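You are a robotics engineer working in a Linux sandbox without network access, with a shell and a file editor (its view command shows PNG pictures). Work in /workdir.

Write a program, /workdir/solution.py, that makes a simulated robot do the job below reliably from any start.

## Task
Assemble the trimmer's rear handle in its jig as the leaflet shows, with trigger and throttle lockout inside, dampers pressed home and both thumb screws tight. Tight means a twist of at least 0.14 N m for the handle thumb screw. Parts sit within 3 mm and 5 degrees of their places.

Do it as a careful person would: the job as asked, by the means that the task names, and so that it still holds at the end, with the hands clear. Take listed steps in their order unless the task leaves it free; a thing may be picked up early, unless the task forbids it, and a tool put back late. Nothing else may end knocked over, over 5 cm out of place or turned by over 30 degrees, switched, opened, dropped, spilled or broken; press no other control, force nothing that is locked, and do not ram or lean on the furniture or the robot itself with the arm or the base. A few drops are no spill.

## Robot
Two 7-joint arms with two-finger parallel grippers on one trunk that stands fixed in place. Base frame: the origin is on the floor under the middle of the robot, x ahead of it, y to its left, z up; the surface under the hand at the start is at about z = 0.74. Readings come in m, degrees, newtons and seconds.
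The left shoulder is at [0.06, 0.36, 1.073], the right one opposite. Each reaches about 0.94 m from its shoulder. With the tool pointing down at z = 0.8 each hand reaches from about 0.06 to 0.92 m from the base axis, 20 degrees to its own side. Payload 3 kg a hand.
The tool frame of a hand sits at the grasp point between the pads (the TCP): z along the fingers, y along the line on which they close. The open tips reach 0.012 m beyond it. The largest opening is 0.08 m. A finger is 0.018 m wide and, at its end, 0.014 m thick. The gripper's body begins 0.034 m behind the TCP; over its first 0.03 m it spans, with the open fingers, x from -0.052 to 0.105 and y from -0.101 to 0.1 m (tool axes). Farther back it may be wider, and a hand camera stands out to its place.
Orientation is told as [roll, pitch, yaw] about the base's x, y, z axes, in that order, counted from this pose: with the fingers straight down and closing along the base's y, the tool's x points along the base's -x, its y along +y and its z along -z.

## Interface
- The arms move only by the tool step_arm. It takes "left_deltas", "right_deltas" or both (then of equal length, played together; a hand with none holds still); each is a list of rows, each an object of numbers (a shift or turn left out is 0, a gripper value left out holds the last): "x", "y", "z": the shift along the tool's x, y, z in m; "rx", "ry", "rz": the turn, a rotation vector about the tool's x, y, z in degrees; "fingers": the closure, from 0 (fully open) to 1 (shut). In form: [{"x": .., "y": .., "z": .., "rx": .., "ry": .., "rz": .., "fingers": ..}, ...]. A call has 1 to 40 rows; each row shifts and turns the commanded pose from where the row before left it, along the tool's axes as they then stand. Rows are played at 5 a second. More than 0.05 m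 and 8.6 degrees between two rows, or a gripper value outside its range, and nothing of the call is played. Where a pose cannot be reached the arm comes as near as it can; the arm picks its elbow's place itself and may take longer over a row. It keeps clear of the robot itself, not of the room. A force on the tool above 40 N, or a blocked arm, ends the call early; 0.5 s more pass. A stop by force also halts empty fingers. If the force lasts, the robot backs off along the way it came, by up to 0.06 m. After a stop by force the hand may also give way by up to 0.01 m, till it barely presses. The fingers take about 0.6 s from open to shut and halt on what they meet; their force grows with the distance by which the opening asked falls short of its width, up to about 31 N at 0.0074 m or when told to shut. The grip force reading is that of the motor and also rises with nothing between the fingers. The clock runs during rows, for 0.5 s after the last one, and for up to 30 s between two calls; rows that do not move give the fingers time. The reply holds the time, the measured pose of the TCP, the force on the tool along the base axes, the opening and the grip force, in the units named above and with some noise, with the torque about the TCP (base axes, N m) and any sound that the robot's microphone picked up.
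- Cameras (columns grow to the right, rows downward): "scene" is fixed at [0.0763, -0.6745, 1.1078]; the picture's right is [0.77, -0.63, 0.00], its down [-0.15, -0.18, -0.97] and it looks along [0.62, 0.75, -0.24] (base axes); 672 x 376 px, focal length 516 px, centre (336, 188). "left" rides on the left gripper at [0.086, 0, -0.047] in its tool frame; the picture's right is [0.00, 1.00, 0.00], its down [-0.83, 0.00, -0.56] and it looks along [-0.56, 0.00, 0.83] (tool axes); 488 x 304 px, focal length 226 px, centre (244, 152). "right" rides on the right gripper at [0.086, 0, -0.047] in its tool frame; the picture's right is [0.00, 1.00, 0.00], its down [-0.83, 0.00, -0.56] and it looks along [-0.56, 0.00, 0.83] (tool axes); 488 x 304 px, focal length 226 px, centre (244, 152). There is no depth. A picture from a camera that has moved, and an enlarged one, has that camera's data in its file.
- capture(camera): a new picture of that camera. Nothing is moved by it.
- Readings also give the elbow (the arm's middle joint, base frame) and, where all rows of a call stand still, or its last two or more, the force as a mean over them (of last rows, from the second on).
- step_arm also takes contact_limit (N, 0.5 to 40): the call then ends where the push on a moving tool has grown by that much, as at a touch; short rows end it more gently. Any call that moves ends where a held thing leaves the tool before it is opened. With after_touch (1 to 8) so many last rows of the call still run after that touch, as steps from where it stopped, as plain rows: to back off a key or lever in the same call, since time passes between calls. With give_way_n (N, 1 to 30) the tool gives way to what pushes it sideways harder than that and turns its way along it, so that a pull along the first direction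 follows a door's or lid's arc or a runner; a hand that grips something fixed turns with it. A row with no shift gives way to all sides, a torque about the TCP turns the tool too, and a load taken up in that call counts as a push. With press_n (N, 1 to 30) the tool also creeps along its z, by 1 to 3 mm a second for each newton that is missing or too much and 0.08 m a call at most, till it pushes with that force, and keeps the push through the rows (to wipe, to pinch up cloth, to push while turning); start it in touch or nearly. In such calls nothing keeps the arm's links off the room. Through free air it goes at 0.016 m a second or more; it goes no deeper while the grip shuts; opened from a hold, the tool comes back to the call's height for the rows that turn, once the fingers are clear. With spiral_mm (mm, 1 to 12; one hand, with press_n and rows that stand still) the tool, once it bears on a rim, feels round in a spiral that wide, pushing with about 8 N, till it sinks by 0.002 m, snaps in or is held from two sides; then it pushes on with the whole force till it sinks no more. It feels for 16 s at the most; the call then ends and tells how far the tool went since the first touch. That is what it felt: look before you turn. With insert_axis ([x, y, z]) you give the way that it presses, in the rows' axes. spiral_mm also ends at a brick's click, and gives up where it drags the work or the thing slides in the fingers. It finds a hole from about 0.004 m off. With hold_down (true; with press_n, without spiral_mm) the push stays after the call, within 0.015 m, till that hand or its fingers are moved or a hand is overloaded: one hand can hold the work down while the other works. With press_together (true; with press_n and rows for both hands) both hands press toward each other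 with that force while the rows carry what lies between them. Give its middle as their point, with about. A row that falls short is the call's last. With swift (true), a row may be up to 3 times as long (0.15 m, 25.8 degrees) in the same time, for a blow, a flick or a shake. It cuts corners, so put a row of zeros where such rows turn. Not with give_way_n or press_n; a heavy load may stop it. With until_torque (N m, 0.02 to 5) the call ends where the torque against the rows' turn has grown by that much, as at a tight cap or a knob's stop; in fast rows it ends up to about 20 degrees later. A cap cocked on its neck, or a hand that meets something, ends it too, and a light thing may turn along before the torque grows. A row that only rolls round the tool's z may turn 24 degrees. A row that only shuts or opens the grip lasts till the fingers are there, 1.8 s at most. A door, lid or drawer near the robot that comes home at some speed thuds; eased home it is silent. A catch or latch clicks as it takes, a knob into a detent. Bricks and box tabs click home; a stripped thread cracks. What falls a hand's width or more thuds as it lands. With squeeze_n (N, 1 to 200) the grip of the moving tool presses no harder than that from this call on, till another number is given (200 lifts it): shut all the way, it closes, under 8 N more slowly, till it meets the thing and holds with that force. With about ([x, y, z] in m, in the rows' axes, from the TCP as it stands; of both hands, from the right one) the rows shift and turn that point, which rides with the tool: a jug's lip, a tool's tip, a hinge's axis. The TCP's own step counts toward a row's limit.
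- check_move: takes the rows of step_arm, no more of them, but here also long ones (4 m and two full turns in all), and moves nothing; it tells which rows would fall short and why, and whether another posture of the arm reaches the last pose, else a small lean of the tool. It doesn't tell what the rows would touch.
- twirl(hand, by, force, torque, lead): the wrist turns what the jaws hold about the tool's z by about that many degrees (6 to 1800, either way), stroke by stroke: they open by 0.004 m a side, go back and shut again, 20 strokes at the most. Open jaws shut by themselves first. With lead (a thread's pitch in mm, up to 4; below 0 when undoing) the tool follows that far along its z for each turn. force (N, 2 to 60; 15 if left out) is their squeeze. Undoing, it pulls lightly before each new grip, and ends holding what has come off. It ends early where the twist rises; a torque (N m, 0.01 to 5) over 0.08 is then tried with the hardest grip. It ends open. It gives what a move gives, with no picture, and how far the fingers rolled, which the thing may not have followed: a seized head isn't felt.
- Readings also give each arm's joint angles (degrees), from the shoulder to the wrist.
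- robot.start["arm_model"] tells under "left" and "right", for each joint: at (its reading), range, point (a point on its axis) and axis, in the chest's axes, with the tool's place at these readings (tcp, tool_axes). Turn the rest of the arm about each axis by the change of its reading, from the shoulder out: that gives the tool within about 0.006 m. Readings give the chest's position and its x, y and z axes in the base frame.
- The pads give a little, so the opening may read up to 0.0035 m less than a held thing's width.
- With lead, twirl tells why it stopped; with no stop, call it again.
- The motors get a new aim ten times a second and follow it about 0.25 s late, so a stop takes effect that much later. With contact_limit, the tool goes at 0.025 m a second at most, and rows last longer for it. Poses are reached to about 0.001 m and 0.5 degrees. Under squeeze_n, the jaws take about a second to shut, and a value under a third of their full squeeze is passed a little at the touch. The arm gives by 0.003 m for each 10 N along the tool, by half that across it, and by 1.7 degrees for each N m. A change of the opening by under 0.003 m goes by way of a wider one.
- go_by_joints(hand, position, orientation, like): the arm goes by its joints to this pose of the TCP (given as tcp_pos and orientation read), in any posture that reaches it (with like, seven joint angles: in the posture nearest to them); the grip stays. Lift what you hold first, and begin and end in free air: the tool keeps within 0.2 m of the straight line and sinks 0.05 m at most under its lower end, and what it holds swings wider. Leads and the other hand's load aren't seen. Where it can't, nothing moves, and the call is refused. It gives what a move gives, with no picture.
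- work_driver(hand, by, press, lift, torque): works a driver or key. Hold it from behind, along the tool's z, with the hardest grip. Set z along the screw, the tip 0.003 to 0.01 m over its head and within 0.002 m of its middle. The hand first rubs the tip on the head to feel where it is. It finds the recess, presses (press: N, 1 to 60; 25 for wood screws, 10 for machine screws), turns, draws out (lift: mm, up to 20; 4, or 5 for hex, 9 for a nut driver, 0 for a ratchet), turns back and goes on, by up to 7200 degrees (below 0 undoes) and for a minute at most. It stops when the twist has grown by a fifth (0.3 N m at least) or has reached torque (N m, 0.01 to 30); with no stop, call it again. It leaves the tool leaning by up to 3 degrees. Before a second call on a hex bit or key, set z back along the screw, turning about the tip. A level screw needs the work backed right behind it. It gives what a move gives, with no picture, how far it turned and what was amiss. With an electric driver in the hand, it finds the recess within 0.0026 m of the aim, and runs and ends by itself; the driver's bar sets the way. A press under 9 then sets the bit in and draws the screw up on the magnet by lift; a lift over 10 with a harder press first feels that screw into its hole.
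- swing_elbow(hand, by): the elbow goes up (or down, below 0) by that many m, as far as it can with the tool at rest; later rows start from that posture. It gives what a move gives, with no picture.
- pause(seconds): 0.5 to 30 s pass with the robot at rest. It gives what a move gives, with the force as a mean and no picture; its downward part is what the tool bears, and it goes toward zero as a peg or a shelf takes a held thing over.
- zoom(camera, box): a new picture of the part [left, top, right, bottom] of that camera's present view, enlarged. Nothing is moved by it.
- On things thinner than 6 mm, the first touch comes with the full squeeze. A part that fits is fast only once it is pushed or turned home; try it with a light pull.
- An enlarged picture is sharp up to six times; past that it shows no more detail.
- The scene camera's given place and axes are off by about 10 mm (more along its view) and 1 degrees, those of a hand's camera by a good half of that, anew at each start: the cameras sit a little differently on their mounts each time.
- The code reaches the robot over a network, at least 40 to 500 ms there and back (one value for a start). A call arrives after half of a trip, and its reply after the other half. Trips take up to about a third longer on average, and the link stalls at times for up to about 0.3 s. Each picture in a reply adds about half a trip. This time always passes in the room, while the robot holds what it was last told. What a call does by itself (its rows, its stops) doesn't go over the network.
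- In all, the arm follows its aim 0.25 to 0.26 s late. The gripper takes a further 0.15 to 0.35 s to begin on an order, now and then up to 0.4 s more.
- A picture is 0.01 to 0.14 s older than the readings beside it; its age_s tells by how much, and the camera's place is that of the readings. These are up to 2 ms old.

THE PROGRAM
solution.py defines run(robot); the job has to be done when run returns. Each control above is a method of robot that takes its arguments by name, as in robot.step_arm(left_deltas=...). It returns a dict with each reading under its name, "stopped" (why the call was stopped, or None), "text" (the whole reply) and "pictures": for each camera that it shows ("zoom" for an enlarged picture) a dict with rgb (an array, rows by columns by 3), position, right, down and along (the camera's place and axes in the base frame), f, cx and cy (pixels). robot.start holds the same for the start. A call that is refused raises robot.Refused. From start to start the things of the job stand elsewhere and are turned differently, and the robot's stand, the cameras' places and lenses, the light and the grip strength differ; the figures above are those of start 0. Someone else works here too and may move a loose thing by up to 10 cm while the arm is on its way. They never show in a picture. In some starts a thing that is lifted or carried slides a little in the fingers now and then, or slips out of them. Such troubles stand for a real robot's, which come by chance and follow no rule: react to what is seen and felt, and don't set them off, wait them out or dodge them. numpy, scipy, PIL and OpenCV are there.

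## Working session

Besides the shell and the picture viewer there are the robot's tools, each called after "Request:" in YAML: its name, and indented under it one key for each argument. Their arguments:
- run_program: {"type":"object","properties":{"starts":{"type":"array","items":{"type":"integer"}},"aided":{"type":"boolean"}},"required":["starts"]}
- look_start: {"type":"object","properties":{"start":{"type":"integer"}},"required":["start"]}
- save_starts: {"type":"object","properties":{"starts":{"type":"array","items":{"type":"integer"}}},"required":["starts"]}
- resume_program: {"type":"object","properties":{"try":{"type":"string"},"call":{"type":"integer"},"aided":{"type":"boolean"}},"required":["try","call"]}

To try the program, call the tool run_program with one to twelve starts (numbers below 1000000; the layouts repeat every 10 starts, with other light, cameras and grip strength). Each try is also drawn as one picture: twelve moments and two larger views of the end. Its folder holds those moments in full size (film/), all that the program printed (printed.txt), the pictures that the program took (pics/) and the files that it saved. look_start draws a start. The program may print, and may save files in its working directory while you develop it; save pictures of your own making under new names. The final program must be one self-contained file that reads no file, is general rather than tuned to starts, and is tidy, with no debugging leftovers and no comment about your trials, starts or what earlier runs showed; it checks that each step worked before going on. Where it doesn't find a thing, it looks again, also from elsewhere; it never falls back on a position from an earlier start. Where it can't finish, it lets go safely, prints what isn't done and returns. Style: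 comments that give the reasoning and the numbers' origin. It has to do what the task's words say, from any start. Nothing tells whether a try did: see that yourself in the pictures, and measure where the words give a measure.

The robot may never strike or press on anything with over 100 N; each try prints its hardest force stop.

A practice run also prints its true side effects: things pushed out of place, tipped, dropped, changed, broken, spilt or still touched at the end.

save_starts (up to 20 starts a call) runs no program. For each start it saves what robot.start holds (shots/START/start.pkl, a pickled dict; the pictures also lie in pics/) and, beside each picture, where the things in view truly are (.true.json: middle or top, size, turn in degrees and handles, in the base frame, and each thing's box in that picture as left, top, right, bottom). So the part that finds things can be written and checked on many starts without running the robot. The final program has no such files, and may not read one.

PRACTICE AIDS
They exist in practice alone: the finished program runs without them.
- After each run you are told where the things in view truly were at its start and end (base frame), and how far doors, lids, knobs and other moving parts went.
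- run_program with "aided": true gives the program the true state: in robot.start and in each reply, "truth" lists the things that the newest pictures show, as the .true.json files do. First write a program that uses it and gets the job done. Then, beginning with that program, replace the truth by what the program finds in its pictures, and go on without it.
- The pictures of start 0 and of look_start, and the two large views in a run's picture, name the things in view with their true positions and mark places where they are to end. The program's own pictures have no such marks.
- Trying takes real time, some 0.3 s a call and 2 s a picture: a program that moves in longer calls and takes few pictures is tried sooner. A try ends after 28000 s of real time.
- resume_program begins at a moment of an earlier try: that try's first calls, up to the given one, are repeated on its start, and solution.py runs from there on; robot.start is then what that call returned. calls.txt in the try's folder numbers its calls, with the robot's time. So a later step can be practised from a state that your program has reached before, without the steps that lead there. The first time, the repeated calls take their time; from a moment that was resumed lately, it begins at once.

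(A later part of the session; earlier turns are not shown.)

```bash
cd /workdir; wc -l src/*.py; cat dev/build.sh; cat src/g_job.py
```

```text
   192 src/a_geometry.py
   125 src/b_parts.py
   432 src/c_vision.py
   252 src/d_arm.py
   205 src/e_plan.py
   387 src/f_bench.py
   489 src/g_job.py
  2082 total
#!/bin/sh
cd /workdir; cat src/[a-z]_*.py > solution.py
for f in "$@"; do cat dev/$f.py >> solution.py; done
python3 -m py_compile solution.py && wc -l solution.py


# ---------------------------------------------------------------- the job

HOVER = 60.0  # from this far over a grip the camera sees the part clear of the open fingers
TRIES = 20  # transfers for one step


class Hold:
    """A part in the fingers: its pose in the tool's frame, and a picture of it there."""

    def __init__(self, arm, part, width, pose, view, upright):
        self.arm, self.part, self.width, self.pose, self.view = arm, part, width, pose, view
        self.origin, self.upright = view.tool @ pose, upright

    def tool_for(self, goal):
        return goal @ inv(self.pose)

    def check(self):
        """Looks whether the part has slid in the fingers, and if so where to. Returns whether it has."""
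        kind, view = self.part.kind, View(self.arm, self.view.boxes)
        shift, same, best = slide(kind, self.view, view, self.pose)
        pose, share = refine(kind, [view], view.tool @ self.pose, 4, (2, 0.5, 2, 2, 6, 2), view.tool)
        note('  hold', shift, same, best, 'fit', as_six(inv(view.tool) @ pose @ inv(self.pose)), share, self.arm.opening)
        if same > 0.2 and (np.linalg.norm(shift) < 0.4 or best - same < 0.08):
            return False
        note('  SLID')
        if kind is SPRING:  # it has no outline to fit, but if it has slid straight down the shift tells how far
            place = view.tool @ self.pose
            down = np.diff(view.project(carry(place, [(0, 0, 9), (0, 0, 8)])), axis=0)[0] / view.scale(view.tool[:3, 3])
            sunk = shift @ down / (down @ down)
            pose, share = raised(place, -sunk), best - np.linalg.norm(shift - sunk * down) / 2
            note('  sunk', sunk, share)
        if share < 0.25:
            self.upright = False
            raise Trouble(f"the {kind.name} isn't seen as it was in the fingers")
        self.pose, self.view = inv(view.tool) @ pose, view
        return True


class Job:
    def __init__(self, robot):
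        self.link = Link(robot)
        self.arms = [Arm(self.link, "right"), Arm(self.link, "left")]
        self.bench, self.hold = Bench(self.arms), None
        self.shaken = False  # whether something has fallen since the parts in the jig were last checked

    # -------- choosing how to move a part

    def habits(self, part, tools):
        """Further costs of tool poses at the part. A grip that has failed counts as bad, and of equal ones
        that which a hand is already over comes first."""
        costs = np.array([np.abs(arm.twist(tools) - arm.twist(arm.pose)) / 400
                          + 0.6 * (np.linalg.norm(tools[:, :3] - raised(arm.pose, -HOVER)[:3], axis=(1, 2)) > 20)
                          for arm in self.arms])
        for failed in part.failed:
            costs += 6 * (np.linalg.norm((tools - part.pose @ failed)[:, :3] * (20, 20, 20, 1), axis=(1, 2)) < 10)
        return costs

    def plan(self, part, seat):
        """The part's next transfer, and whether it ends at the seat."""
        heights = self.bench.heights(part)
        # At the seat the fingers stay over the lower shell's wall.
        walled = Heights(heights.grid).stamp(LOWER_SHELL.solid, self.bench.jig)
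        for planner in [self.plan_upright] * part.upright + [self.plan_toppled]:
            transfer, direct = planner(part, seat, heights, walled)
            if np.isfinite(transfer.cost):
                note('plan', part.kind.name, transfer.arm.side, 'direct' if direct else f'via {transfer.goal[:2, 3].round()} lean {lean_of(transfer.goal):.0f}', 'cost', transfer.cost, 'pitch', pitch_of(part.pose @ transfer.grip), pitch_of(transfer.goal @ (transfer.grip if transfer.held is None else inv(transfer.held))), 'yaw', yaw_of(transfer.grip), 'grip', transfer.grip[:3, 3], transfer.width)
                return transfer, direct
        part.lost, part.refusals = True, part.refusals + 1  # it may have been misjudged
        raise (Trouble if part.refusals < 3 else Missing)(f"there is no way to take the {part.kind.name}")

    def plan_upright(self, part, seat, heights, walled):
        """Straight to the seat where one grip serves at both ends, else to a free spot from which one does."""
        kind, arms, grips = part.kind, self.arms, upright_grips(part.kind)
        taking = grips.costs_at(part.pose, heights, arms) + self.habits(part, part.pose @ grips.tools)
        seating = grips.costs_at(seat, walled, arms, 0.5)
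        best, direct = best_transfer(grips, arms, taking, seat, seating, kind.any_yaw), True
        detour = 5.0 if kind is not SCREW else 15.0  # a screw stands badly on its tip
        if best.cost > detour + 3:
            for rest in self.bench.rests(part, heights)[::12 if kind.any_yaw else 1]:
                there = grips.costs_at(rest, heights, arms)
                away = best_transfer(grips, arms, taking, rest, there, kind.any_yaw)
                cost = detour + away.cost + best_transfer(grips, arms, there, seat, seating, kind.any_yaw).cost
                if cost < best.cost - 0.2:
                    best, direct = away._replace(cost=cost), False
        return best, direct

    def plan_toppled(self, part, seat, heights, walled):
        """A part that lies or leans is taken with the tool tipped one way, and left on the bare table with
        it tipped the other way. A screw whose lean is sure goes straight to its hole if it can."""
        kind, grips = part.kind, toppled_grips(part.kind, part.pose)
        if not grips:
            return NO_WAY, False
        picks, helds, widths, costs = grips
        taking = grip_costs(picks, widths, heights, self.arms) + self.habits(part, picks) + costs

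        def cheapest(costs, goals_for, room, least):
            found = NO_WAY
            for arm, own in zip(self.arms, costs):
                for k in own.argsort()[:40]:
                    if own[k] < found.cost:
                        goals = goals_for(k)
                        total = own[k] + grip_costs(goals @ inv(helds[k]), np.full(len(goals), widths[k]), room, [arm], least)[0]
                        total += np.arange(len(goals)) / 100  # the better spots come first
                        if total.min() < found.cost - 0.2:
                            found = Transfer(total.min(), arm, inv(part.pose) @ picks[k], widths[k], goals[total.argmin()], helds[k])
            return found

        leaving, tools = righting(kind, picks, helds)
        bar = (taking + leaving).min() + 12 * part.misses - 25  # dragging is for when grips are very poor, or have missed
        if bar > (costs + leaving).min():
            transfer = self.plan_drag(part, heights, picks, widths, costs + leaving)
            if transfer.cost < bar:
                return transfer, False
        if kind is SCREW and min(lean_of(part.pose), abs(lean_of(part.pose) - SCREW_LEAN)) < 0.01:
            seats = np.array([seat @ frame(yaw=yaw) for yaw in range(0, 360, 15)])
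            tilt = np.degrees(np.arccos(-helds[:, 2, 2].clip(-1, 1)))  # the tool's lean at the seat
            transfer = cheapest(taking + np.where(tilt < 50, tilt / 20, np.inf), lambda _: seats, walled, 1)
            if np.isfinite(transfer.cost):
                return transfer, True
        spots = self.bench.rests(part, heights)

        def goals_for(k):
            tipped = tools[k] @ helds[k]
            return np.array(spots) @ frame(*kind.solid.middle[:2] - carry(tipped, kind.solid.middle)[:2]) @ tipped

        return cheapest(taking + leaving, goals_for, heights, PLAYS[0]) if spots else NO_WAY, False

    def plan_drag(self, part, heights, picks, widths, costs):
        """Where the fingers don't fit round a part, their tips can still press on it and drag it to where
        they do. This is a transfer of no width, which costs what the best of these grips will cost there."""
        best, points = NO_WAY, part.points
        tools, pressing = presses(points[points[:, 2] > points[:, 2].max() - 0.7].mean(0))
        pressing = pressing + grip_costs(tools, np.zeros(len(tools)), Heights(), self.arms)
        core = (points + part.middle) / 2  # its rim may scrape along a wall
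        for heading in range(0, 360, 20):
            free = np.ones(len(tools), bool)
            for length in range(0, 25, 3):
                shift = frame(*length * frame(yaw=heading)[:3, 0])
                free[free] = heights.clears(raised(shift @ tools[free], 0.4), 0)
                if not free.any() or (heights.at(carry(shift, core)) > core[:, 2]).any():
                    break
                if length and length % 6 == 0:
                    again = sum(np.linalg.norm(carry(shift, part.middle) - tried) < 8 for tried in part.drags)
                    there = (grip_costs(shift @ picks, widths, heights, self.arms) + costs).min()
                    total = np.where(free, pressing, np.inf) + there + length / 6 + 8 * again
                    a, k = np.unravel_index(total.argmin(), total.shape)
                    if total[a, k] < best.cost:
                        best = Transfer(total[a, k], self.arms[a], inv(part.pose) @ tools[k], 0, shift @ part.pose)
        return best

    # -------- taking a part

    @staticmethod
    def confirm(part, pose, fits):
        if not fits:
            part.lost, part.done = True, False
            raise Trouble(f"the {part.kind.name} isn't where it was")
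        part.pose = pose

    def measure(self, part, views, reach, least):
        """Fits an upright part's place and yaw to close views. The spring is seen better from above."""
        if part.kind is not SPRING:
            pose, share = refine(part.kind, views, part.pose, reach, (5, 5, 0.2, 0.01, 0.01, 0.01 if part.kind.round else 10),
                                 heights=self.bench.heights(part))
            note('  measured', part.kind.name, len(views), as_six(pose), 'change', pose[:3, 3] - part.pose[:3, 3], share)
            self.confirm(part, pose, share > least)

    def measure_spring(self, part):
        """Looks straight down the spring's bore, from two sides, to see which way its legs point."""
        arm = self.bench.arms_by_distance(part.middle)[0]
        views = self.bench.look_round(arm, carry(part.pose, (0, 0, SPRING_TOP)), 8, ((150, 34), (90, 34)))
        pose, plain = spring_from_above(views, part.pose)
        note('  spring', as_six(pose), plain)
        self.confirm(part, pose, plain > 0.3)

    def approach(self, part, seat):
        """Goes over the part and looks, until the plan holds for where the part really is. One that has
        toppled has only just been looked at from all sides."""
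        if part.kind is SPRING and part.upright:
            self.measure_spring(part)
        view = None
        for _ in range(6):
            transfer, direct = self.plan(part, seat)
            arm, over = transfer.arm, raised(part.pose @ transfer.grip, HOVER)
            shift, angle = arm.miss(over)
            if view and view.arm is arm and np.linalg.norm(shift) < 15 and angle < 15:
                return transfer, direct, view
            self.bench.use(arm)
            arm.travel(over, opening=80)
            if not part.upright or not transfer.width:
                return transfer, direct, None
            view = arm.look(part.points, 12)
            self.measure(part, [view], 6, 0.35)
        raise Trouble(f"the {part.kind.name} can't be approached")

    def drag(self, part, transfer):
        """A push of 3 N makes the pads' rubber take the part along, and moves nothing else."""
        arm, touch = transfer.arm, part.pose @ transfer.grip
        part.drags.append(carry(transfer.goal, part.kind.solid.middle))
        part.lost, part.misses, self.shaken = True, 0, True
        arm.move(raised(touch, 12), opening=0)
        arm.align(raised(touch, 12), 1.0, (0, 0, 12), 4)
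        if arm.lower(raised(touch, -4), 2):
            arm.press(3)
            arm.press(3, arm.rows([transfer.goal @ inv(part.pose) @ arm.pose], 1.5), contact_limit=10)
        arm.move(raised(arm.pose, 30))

    def take(self, part, transfer, view):
        """Grips the part, and sees how it sits in the fingers."""
        arm, kind, upright = transfer.arm, part.kind, transfer.held is None
        pick = part.pose @ transfer.grip
        part.failed.append(transfer.grip)
        part.misses += 1
        above = raised(pick, max(part.points[:, 2].max() + 19 - pick[2, 3], 5))
        arm.move(above, opening=self.bench.heights(part).widest(pick, transfer.width))
        arm.align(above, 1.0, (0, 0, 12), 4)
        part.lost = not upright  # if this fails, it may well have been nudged
        if arm.lower(pick, 4) and arm.miss(pick)[0][2] < -1.5:
            raise Trouble(f"the fingers met something over the {kind.name}")
        if upright:
            self.measure(part, [view, arm.look(part.points)], 2, 0.1)
        arm.align(part.pose @ transfer.grip, 0.8, (0, 0, 12), 4)
        arm.set_opening(0)
        arm.play([{"z": 0.0}])
        note('  shut', arm.opening, arm.read('grasp_force'), arm.read('ft_force'))
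        if not (-4.5 < arm.opening - transfer.width < 3 if upright else arm.opening > 5):
            part.lost = True
            raise Trouble(f"the fingers closed to {arm.opening:.0f} mm on the {kind.name}")
        view, held = arm.look(part.points), transfer.held
        if upright and kind is SPRING:  # the fingers have only centred it
            held = inv(view.tool) @ part.pose
            held[1, 3] = 0
        elif upright:
            pose, share = refine(kind, [view], part.pose, 3, (1, 2, 0.1, 0.5, 0.5, 0.01 if kind.round else 4), heights=self.bench.heights(part))
            note('  in hand', as_six(inv(transfer.grip @ inv(view.tool) @ pose)), share)
            held = inv(view.tool) @ pose
        arm.held_width, part.seat, part.done, part.lost = arm.opening, None, False, False
        part.misses, part.drags = 0, []
        if upright:  # else the grip has only worked once the part stands
            part.failed = []
        self.hold = Hold(arm, part, transfer.width, held, view, upright)

    # -------- leaving a part

    def bring(self, goal, height):
        """Lifts the held part clear and carries it to that height over the goal."""
        hold = self.hold
        hold.arm.move(raised(hold.arm.pose, 24), step=6)
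        hold.arm.travel(raised(hold.tool_for(goal), height + 15), carry(hold.pose, hold.part.kind.points))

    def release(self, arm, opening):
        """Takes the push off (the arm gives 0.3 mm for each newton), opens a little and rises."""
        push = arm.read("ft_force")[2]
        if push > 3:
            arm.play(arm.rows([raised(arm.pose, 0.3 * (push - 1))]))
        arm.held_width = self.hold = None
        arm.set_opening(max(opening, arm.opening + 3.4))  # a change under 3 mm would go by way of a wider one
        across = arm.pose[:3, 1]
        arm.move(frame(*20 * ((0, 0, 1) - across[2] * across)) @ arm.pose, step=10)  # along the pads, if they slant
        arm.move(raised(arm.pose, HOVER - 20), opening=80)

    def let_go(self, goal):
        arm, part = self.hold.arm, self.hold.part
        part.pose, part.upright = goal, lean_of(goal) < 1
        self.release(arm, self.bench.heights(part).widest(arm.pose, self.hold.width))

    def set_down(self, rest):
        """Leaves the held part on the table, by touch. Unless it was taken upright, it is left from
        higher up, and it has yet to be seen how it then lies."""
        hold, arm = self.hold, self.hold.arm
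        self.bring(rest, 15)
        if hold.upright:
            hold.check()
        goal, (over, under) = hold.tool_for(rest), (8, 6) if hold.upright else (20, 1.5)
        arm.move(raised(goal, over))
        arm.align(raised(goal, over), 1.5, tries=3)
        arm.lower(raised(goal, -under), 3)
        self.let_go(rest)
        hold.part.lost = not hold.upright

    def hover(self, seat):
        """Brings the held part squarely over its seat, allowing for any slide in the fingers."""
        hold, arm = self.hold, self.hold.arm
        for _ in range(3):
            over = raised(hold.tool_for(seat), hold.part.kind.entry + 3)
            arm.move(over)
            arm.align(over, 0.45, hold.pose[:3, 3], 8)
            if not hold.check():
                break
        note('  aligned', carry(over, hold.pose[:3, 3]) - carry(arm.pose, hold.pose[:3, 3]), arm.miss(over)[1])

    def insert(self, seat):
        """Lowers the held part onto its pin or into its pocket, feeling for it if it doesn't go in. A spiral
        would swing a screw in the fingers, so that is set down again a little to either side instead. It is
        let go just short of its nut, which would otherwise jerk the shells into line and the spring out of it."""
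        hold, arm, kind = self.hold, self.hold.arm, self.hold.part.kind
        short = 3 if kind is SCREW else 0

        def gap():
            return -arm.miss(hold.tool_for(seat))[0][2]

        self.bring(seat, kind.entry + 3)
        hold.check()
        self.link.heard = ""
        for spiral, aside in ((3, 0), (4, 2.5), (6, -2.5)):
            aim = frame(*aside * np.cross(arm.pose[:3, 1], (0, 0, 1))) @ seat if kind is SCREW else seat
            self.hover(aim)
            arm.lower(raised(hold.tool_for(aim), short or -2), 3 if kind is SCREW else 5)
            if kind is DAMPER and 1.5 < gap() < kind.entry - 4:  # on its pin, and not yet over the catch
                arm.press(12)
            if kind is not SCREW and gap() > 2:
                arm.press(12, spiral_mm=spiral)
            note('  gap', gap(), arm.miss(hold.tool_for(seat))[0])
            if gap() < short + 3 or "snap" in self.link.heard:
                self.let_go(seat)
                return
            arm.move(raised(arm.pose, kind.entry + 3 - gap()), step=6)
        raise Trouble(f"the {kind.name} doesn't go in")

    def sits(self, part, views):
        """Whether the part is seen in its seat, well within the 3 mm and 5 degrees allowed. Views from
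        above tell place and yaw; one aslant also tells the height."""
        kind, seat = part.kind, self.bench.jig @ part.seat
        if kind is SPRING:
            self.measure_spring(part)
        else:
            spread = (3, 3, 3 if len(views) > 1 else 0.01, 0.01, 0.01, 0.01 if kind.round else 6)
            pose, share = refine(kind, views, eased(part.pose, kind.solid.middle, 180), 4, spread,
                                 heights=self.bench.heights(part))
            note('  share', share)
            self.confirm(part, pose, share > 0.35)
        shift = part.middle - carry(seat, kind.solid.middle)
        angle = 0 if kind.any_yaw else wrap(yaw_of(part.pose) - yaw_of(seat))
        note('  sits', kind.name, shift, angle, 'time', self.link.reply['time_s'])
        return np.linalg.norm(shift[:2]) < 2.5 and shift[2] < 3.5 and abs(angle) < 3.5

    def grip_in_place(self, part):
        """The arm and the upright tool pose for the highest grip on a part in the jig."""
        grips = upright_grips(part.kind)
        costs = grips.costs_at(part.pose, self.bench.heights(part), self.arms, 0.5)
        costs[:, (np.abs(grips.tools[:, 2, 0]) > 0.01) | (grips.tools[:, 2, 3] < part.kind.tips[-1] + 11)] = np.inf
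        a, g = np.unravel_index(costs.argmin(), costs.shape)
        self.bench.use(self.arms[a])
        return self.arms[a], part.pose @ grips.tools[g]

    def feel_top(self, part, force=4):
        """Presses on the part with the shut fingertips; returns how much lower than thought it is."""
        arm, touch = self.grip_in_place(part)
        touch[2, 3] = part.points[:, 2].max() + 12
        return arm.feel(touch, force)

    def tighten(self, screw):
        """Turns the screw in until the twist has risen. 0.2 N m leaves room over the 0.14 asked for the
        wrist's noise. The thread takes six turns of 1 mm, so the knob must then be felt that much lower."""
        arm, pick = self.grip_in_place(screw)
        arm.travel(raised(pick, 20), opening=32)
        arm.align(raised(pick, 20), 0.5)
        arm.lower(pick, 4)
        for _ in range(6):
            reply = self.link.call("twirl", hand=arm.side, by=1800, force=15, torque=0.2, lead=1.0)
            note('  twirl', arm.miss(pick)[0], reply['stopped'], reply.get('fingers rolled'), reply.get('heard'), arm.opening)
            if reply["stopped"]:
                break
        self.release(arm, 32)
        if "torque asked" not in (reply["stopped"] or "") or not 3.5 < self.feel_top(screw) < 9:
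            screw.lost = bool(reply["stopped"])  # one that has only spun is put in again
            return False
        screw.pose = raised(screw.pose, -6)
        return True

    # -------- the steps

    def inspect(self, arm, views=(), first=None):
        """Looks down on the open jig, and takes up again the step of any part that has left its seat."""
        above = self.bench.look_at_jig(arm)
        self.shaken = False
        for part in self.bench.known:
            if part.seat is not None:
                part.done = self.sits(part, [*views, above] if part is first else [above])

    def finish(self, arm, part, seat, views):
        """For a part at its seat: what is left of its step, and whether the step has worked."""
        part.seat = seat
        if part.kind is SCREW:
            return self.tighten(part)
        if part.kind is UPPER_SHELL:
            sits = self.sits(part, views + self.bench.look_round(arm, part.middle, part.kind.solid.radius, [(165, 34)]))
            if sits:  # it may have drawn the lower shell along
                self.bench.jig = frame(*part.pose[:2, 3], self.bench.jig[2, 3], yaw_of(part.pose))
            return sits
        self.inspect(arm, views, part)
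        if part.done and part.kind is DAMPER and "snap" not in self.link.heard:
            part.pose, part.done = self.bench.jig @ seat, False
            return self.feel_top(part, 25) > -1 or "snap" in self.link.heard
        return part.done

    def attempt(self, kind, seat):
        """One transfer toward that step. A part that is astray comes before another of its kind."""
        bench, place = self.bench, self.bench.jig @ seat
        part = min((part for part in bench.parts if part.kind is kind and not part.done), key=lambda part: (
            not part.lost, part.upright and part.pose[2, 3] < bench.table + 1, np.linalg.norm(part.middle - place[:3, 3])))
        arm = bench.arms_by_distance(place[:3, 3])[0]
        if part.lost:
            part.seat = None
            bench.search(part)
            for other, own in STEPS:  # it may have fallen right into a seat
                shift = carry(inv(bench.jig @ own), part.pose[:3, 3])
                if other is kind and part.upright and np.linalg.norm(shift) < 4:
                    self.link.heard = ""
                    part.done = self.finish(arm, part, own, bench.look_round(arm, part.middle, kind.solid.radius, [(140, 0)]))
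                    return
        if kind is UPPER_SHELL and self.shaken and part.pose[2, 3] < bench.table + 1:
            self.inspect(arm)
            return
        transfer, direct, view = self.approach(part, place)
        if not transfer.width:
            self.drag(part, transfer)
            return
        self.take(part, transfer, view)
        if direct:
            self.insert(transfer.goal)
            part.done = self.finish(transfer.arm, part, seat, [transfer.arm.look(part.points)])
        else:
            self.set_down(transfer.goal)

    def recover(self):
        """After trouble: puts what is still held back where it came from, and lifts the hands clear."""
        hold = self.hold
        if hold and hold.arm.held_width:
            self.set_down(hold.origin)
        elif hold:  # the arm stops some 50 mm beyond the place where a part slipped out
            pose = hold.arm.pose @ hold.pose
            back = hold.origin[:2, 3] - pose[:2, 3]
            hold.part.pose, hold.part.lost = frame(*back * 50 / max(50, np.linalg.norm(back))) @ pose, True
            self.hold, self.shaken = None, True
        for arm in self.arms:
            if arm.pose[2, 3] < CRUISE - 5:
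                if arm.read("grasp_force") > 5:
                    arm.set_opening(arm.opening + 7)
                arm.move(raised(arm.pose, CRUISE - arm.pose[2, 3]), step=15)

    def open_steps(self):
        return [k for k, (_, seat) in enumerate(STEPS) if not any(part.done and part.seat is seat for part in self.bench.parts)]

    def assemble(self):
        """Works at the first step that is open, until none is."""
        tries = collections.Counter()
        while self.open_steps():
            step = self.open_steps()[0] if self.bench.others is not None else "survey"
            if tries[step] == (4 if step == "survey" else TRIES):
                raise Missing(f"{tries[step]} tries have failed")
            tries[step] += 1
            try:
                self.recover()
                if step == "survey":
                    self.bench.survey(25 * (tries[step] - 1))
                else:
                    self.attempt(*STEPS[step])
            except Trouble as trouble:
                print(f"Trying again: {trouble}.")
                note('TROUBLE', trouble)

    def retire(self):
        """Leaves nothing in the fingers, and both hands clear of the work."""
        for action in [self.recover] * 2 + [self.lay_down] + [arm.park for arm in self.arms]:
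            try:
                action()
            except Trouble as trouble:
                print(f"While clearing away: {trouble}.")

    def lay_down(self):
        """The last resort for a part that is still held: down until it touches, and let go there."""
        if self.hold:
            arm = self.hold.arm
            arm.lower(raised(arm.pose, TABLE - arm.pose[2, 3]), 3)
            self.release(arm, self.hold.width + 8)


def run(robot):
    job = Job(robot)
    try:
        job.assemble()
        print("The handle is assembled and both thumb screws are tight.")
    except Missing as reason:
        print(f"Stopped: {reason}. Not done: {', '.join(STEPS[k][0].name for k in job.open_steps())}.")
    finally:
        job.retire()
```

```bash
cd /workdir; cat src/e_plan.py
```

```text
# ---------------------------------------------------------------- planning

PLAYS = (4.0, 3.0, 2.0, 1.0)  # room between each open finger and the part: as much of it as there is space for


class Heights:
    """How high things stand over each square millimetre of the bench."""
    CORNER, SHAPE = np.array([400, -750]), (750, 1400)

    def __init__(self, grid=None):
        self.grid = np.zeros(self.SHAPE, np.float32) if grid is None else grid.copy()

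    def stamp(self, solid, pose):
        corners = carry(pose, solid.vertices)
        cells = np.round(16 * (corners[:, :2] - self.CORNER)).astype(np.int32)[:, ::-1]
        layer = np.zeros_like(self.grid)
        upward = [solid.faces[k] for k in np.flatnonzero(solid.normals @ pose[2, :3] > 1e-6)]
        for face in sorted(upward, key=lambda face: corners[face, 2].max()):
            cv2.fillPoly(layer, [cells[face]], float(corners[face, 2].max()), shift=4)
        np.maximum(self.grid, layer, out=self.grid)
        return self

    def at(self, points):
        cells = np.round(points[..., :2] - self.CORNER).astype(int).clip(0, np.array(self.SHAPE) - 1)
        return self.grid[cells[..., 0], cells[..., 1]]

    def in_sight(self, points, eye):
        """Which points the eye sees over everything."""
        way = (eye - points) / (eye[2] - points[:, 2:])
        along = points[:, None] + np.arange(1.5, 30)[:, None] * way[:, None]
        return (along[..., 2] > self.at(along)).all(1)

    def clears(self, tools, opening, margin=0.8):
        """For each tool pose, whether the hand stays over everything."""
        points = underside(opening, margin) @ tools[..., :3, :3].swapaxes(-1, -2) + tools[..., None, :3, 3]
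        return (points[..., 2] - self.at(points) > 0.75).all(-1)

    def widest(self, tool, width):
        """The opening that leaves the most play round a part of that width."""
        return next((width + 2 * play for play in PLAYS if self.clears(tool, width + 2 * play)), width + 2 * PLAYS[-1])


def leaflet_from(foot):
    """The heights of a leaflet whose foot is at that x (one, or one for each y); it leans away by 28 degrees."""
    x = Heights.CORNER[0] + np.arange(Heights.SHAPE[0], dtype=np.float32)[:, None]
    return TABLE + np.maximum(1.88 * (x - foot * np.ones(Heights.SHAPE[1], np.float32)), 0)


@functools.cache
def underside(opening, margin):
    """Points on the hand's lower faces, in the tool's frame, widened by the margin (measured in pictures)."""
    def patch(x0, x1, y0, y1, z, spacing):
        xs, ys = (np.linspace(a - margin, b + margin, int(abs(b - a) / spacing) + 2) for a, b in ((x0, x1), (y0, y1)))
        return np.array([(x, y, z) for x in xs for y in ys])

    inner = opening / 2
    finger = np.vstack([patch(-5.5 + margin, 5.5 - margin, inner, inner + 14, 12, 3),  # its corners are rounded
                        patch(-9, 9, inner, inner + 14, 9.5, 3), patch(-10, 10, inner, inner + 24, -12, 6)])
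    return np.vstack([finger, finger * (1, -1, 1), patch(-22, 22, -101, 101, -31, 11), patch(-52, -22, -30, 30, -41, 10),
                      patch(80, 97, -13, 13, -48, 9), patch(110, 110, -13, 13, -66, 9)])


def grip_costs(tools, widths, heights, arms, least=PLAYS[-1]):
    """For each arm, the cost of each tool pose at a part of that width; infinite where it can't be."""
    lean = np.degrees(np.arccos(-tools[:, 2, 2].clip(-1, 1)))
    costs = np.array([np.where(arm.reaches(tools) & (lean < 62), (np.maximum(arm.stretch(tools) - 685, 0) / 14) ** 2
                               + (lean / 21) ** 2 + np.maximum(np.abs(arm.twist(tools)) - 125, 0) / 25, np.inf)
                      for arm in arms])
    for width in np.unique(widths):
        some = np.flatnonzero((widths == width) & np.isfinite(costs).any(0))
        for play, margin, cost in ((4, 5, 1.5), (4, 0.8, 1.5), (2, 0.8, 3), (2 * least, 0, 4), (least, 0, np.inf)):
            some = some[~heights.clears(tools[some], width + 2 * play, margin)]
            costs[:, some] += cost
    return costs


class Grips:
    """Ways to take a part: tool poses in the part's frame, with widths, styles and costs. Grips of one
    style differ only in the side from which they come."""

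    def __init__(self, entries):
        self.tools, self.widths, self.styles, self.costs = map(np.array, zip(*entries))

    def costs_at(self, pose, heights, arms, least=PLAYS[-1]):
        return grip_costs(pose @ self.tools, self.widths, heights, arms, least)


@functools.cache
def upright_grips(kind):
    """Grips from above. The tool may lean about the line on which the fingers close, which adds up to
    80 mm to its reach."""
    entries, stand = [], frame(700, 0, TABLE)
    own = Heights().stamp(kind.solid, stand)
    for style, (pitch, tips) in enumerate(itertools.product(range(-12, 49, 6), kind.tips)):
        for (x, y, direction, width, cost), flip in itertools.product(kind.grips, (-90, 90)):
            tool = hand(0, 0, 0, direction + flip, pitch)
            lift = tips - carry(tool, underside(0, 0)[underside(0, 0)[:, 2] > 0])[:, 2].min()
            depth = kind.solid.height - lift - carry(tool, (0, 0, 12))[2]  # how much of the pads' length holds
            tool = frame(*((x, y) - carry(tool, (0, 0, 12 - min(depth, 16) / 2))[:2]), lift) @ tool
            if depth > 3.8 and own.clears(stand @ tool, width + 2 * PLAYS[2], 0):
                entries.append((tool, width, style, cost + 0.3 * (pitch < 0) + (6 / depth) ** 2))
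    return Grips(entries)


def pinch_lines(kind, pose):
    """The lines across which a part that lies or leans can be pinched: (point, direction, width, cost)."""
    middle = kind.solid.middle[2]
    grips, level = kind.grips, math.degrees(math.atan2(pose[2, 1], pose[2, 0])) + 90  # the direction that lies level
    if kind.round:
        grips = all_round(grips[0][3]) if abs(pose[2, 2]) > 0.99 else [(0, 0, level, grips[0][3], 0)]
    lines = [((x, y, middle), frame(yaw=direction)[:3, 0], width, min(cost, 3)) for x, y, direction, width, cost in grips]
    if kind is not UPPER_SHELL:  # from its foot to its top
        lines += [((x, y, middle), (0, 0, 1), 2 * (kind.solid.height - middle), 1) for x, y, *_ in grips[:1 + kind.flat]]
    if kind.flat and abs(pose[2, 2]) < 0.8:  # a lever on its edge: at its peak, and from end to end if that is square enough
        peak = kind.points[np.argmax(kind.points[:, :2] @ pose[2, :2]), :2]
        lines.append(((*peak - 1.5 * pose[2, :2], middle), (0, 0, 1), kind.solid.height, 0))
        across = frame(yaw=level)[:3, 0]
        ends = kind.points[np.argsort(kind.points @ across)[[0, -1]], :2]
        width = (ends[1] - ends[0]) @ across[:2]
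        if 0.92 * math.dist(*ends) < width < 70:
            lines.append(((*ends.mean(0), middle), across, width, 2))
    return [(carry(pose, point), pose[:3, :3] @ direction, width, cost) for point, direction, width, cost in lines]


def toppled_grips(kind, pose):
    """Grips on a part that lies or leans, or that stands where no upright grip reaches it: tool poses, the
    part's poses in the tool's frame, widths, costs. The fingers always close level, and turn a part that
    is askew between them until it is square."""
    edges = kind.fallen.solid.vertices[kind.fallen.solid.edges[:, :2]]
    outline = np.unique(np.linspace(edges[:, 0], edges[:, 1], 9).reshape(-1, 3).round(1), axis=0)
    twists = range(-30, 31, 10) if abs(pose[2, 2]) > 0.99 and not kind.round else [0]
    # Each pad must have 3.5 mm of a flat side. A round part shoots away unless it is pinched at its widest.
    reach, slack = (10, 0.8) if kind.round else (8.5, 2.4)
    entries = []
    for point, direction, width, cost in pinch_lines(kind, pose):
        askew, heading = math.degrees(math.asin(np.clip(direction[2], -1, 1))), math.degrees(math.atan2(*direction[1::-1]))
        if abs(askew) > 36:
            continue
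        line = frame(*point, heading)
        squared = line @ frame(pitch=askew) @ inv(line) @ pose
        for side, pitch, depth, aside in itertools.product((-90, 90), range(-42, 61, 6), (-5, -2, 2, 5.5, 8.5, 11, 14, 18), (0, -4, 4)):
            tool = hand(0, 0, 0, side, pitch) @ frame(aside, 0, -depth)
            held = inv(line @ tool) @ squared
            x, y, z = carry(held, outline).T
            between = (np.abs(x) < 9.5) & (z < 12) & (np.abs(y) < width / 2 + 20)
            touched = y[between & (np.abs(x) < 7.5) & (z < reach) & (z > -12)]
            # Nothing wider may lie between the fingers, and nothing reach the palm.
            if (len(touched) and np.ptp(touched) > width - slack and np.abs(y[between]).max() < width / 2 + 1.5
                    and (z > np.where(np.abs(x) < 24, -29, -39))[(x > -54) & (x < 100)].all()):
                for twist in twists:
                    spread = 3 * round(abs(direction[2]) * 6) + 0.4 * abs(twist)  # it is so much wider while askew
                    entries.append((line @ frame(yaw=twist) @ tool, held, width + spread, cost + (askew / 12) ** 2
                                    + (twist / 10) ** 2 + (max(depth, 0) / 6) ** 2 + abs(aside) / 4))
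    return [np.array(column) for column in zip(*entries)]


def righting(kind, picks, helds):
    """For each grip, how best to leave the part on the table: the cost, and the tool's pose over the
    origin. It falls upright by itself from a lean of 18 degrees, since even the spring only topples from
    27 on, and a flat part from 35. Short of that, less lean is still a step forward. A lever on its edge
    may instead be held by its faces and rolled about that edge; it is past its balance at a lean of 58."""
    rolls, pitches = np.array([(0, pitch) for pitch in range(-42, 61, 6)]
                              + [(side * roll, 0) for side in (-1, 1) for roll in range(36, 44, 2) if kind.flat]).T
    tools = np.array([nudge((0, 0, 0, roll, 0, 0)) @ hand(0, 0, 0, 0, pitch) for roll, pitch in zip(rolls, pitches)])
    ups = np.einsum("tj,gjk->gtk", tools[:, 2], helds)  # the vertical in the part's frame, and its origin's height
    lean = np.degrees(np.arccos(ups[..., 2].clip(-1, 1)))
    low = (ups[..., :3] @ kind.points.T).min(2) + ups[..., 3]
    height = np.maximum(-low, 2 - (tools[:, 2, :3] @ underside(32, 0).T).min(1))
    costs = (height + low) + (pitches / 21) ** 2  # each millimetre that it would drop counts
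    if kind.reversible:  # rather the same way up as it seems to have been
        lean, costs = np.minimum(lean, 180 - lean), costs + 4 * (lean > 90)
    if kind is SCREW:  # it is left lying
        lean = np.abs(lean - SCREW_LEAN)
    share = lean / (35 if kind.flat else 18)
    on_edge = (rolls != 0) & (np.abs(picks[:, 2, :1]) < 0.01) & (lean < 56)
    costs += np.where(on_edge, lean / 3, np.where((share < 1.4) & (rolls == 0), 4 * share ** 2, 30 + lean / 3 + np.abs(rolls)))
    return costs.min(1), [raised(tools[t], height[g, t]) for g, t in enumerate(costs.argmin(1))]


def presses(top):
    """Tool poses that set the shut fingertips, whose flat end measures 11 by 28 mm, on that point, and
    their costs. A leaning finger touches with its edge."""
    options = [(yaw, pitch, x, y) for yaw in range(0, 360, 15) for y in (0, -9, 9)
               for pitch, x in ((0, 0), (0, -3.5), (0, 3.5), (15, 5.5))]
    return (np.array([hand(*top, yaw, pitch) @ frame(x, y, -12) for yaw, pitch, x, y in options]),
            np.array([abs(x) / 2 + abs(y) / 6 for _, _, x, y in options]))


Transfer = collections.namedtuple("Transfer", "cost arm grip width goal held", defaults=[None] * 5)
NO_WAY = Transfer(np.inf)


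def best_transfer(grips, arms, taking, goal, leaving, any_yaw=False):
    """The cheapest arm and grip, given their costs where the part is taken and where it is left."""
    last = np.tile(np.arange(len(grips.costs)), (len(arms), 1))
    if any_yaw:  # the part may be left by any grip of the same style
        for style in np.unique(grips.styles):
            same = np.flatnonzero(grips.styles == style)
            last[:, same] = same[leaving[:, same].argmin(1)][:, None]
    total = taking + np.take_along_axis(leaving, last, 1) + grips.costs
    a, g = np.unravel_index(total.argmin(), total.shape)
    return Transfer(total[a, g], arms[a], grips.tools[g], grips.widths[g],
                    goal @ grips.tools[last[a, g]] @ inv(grips.tools[g]))
```

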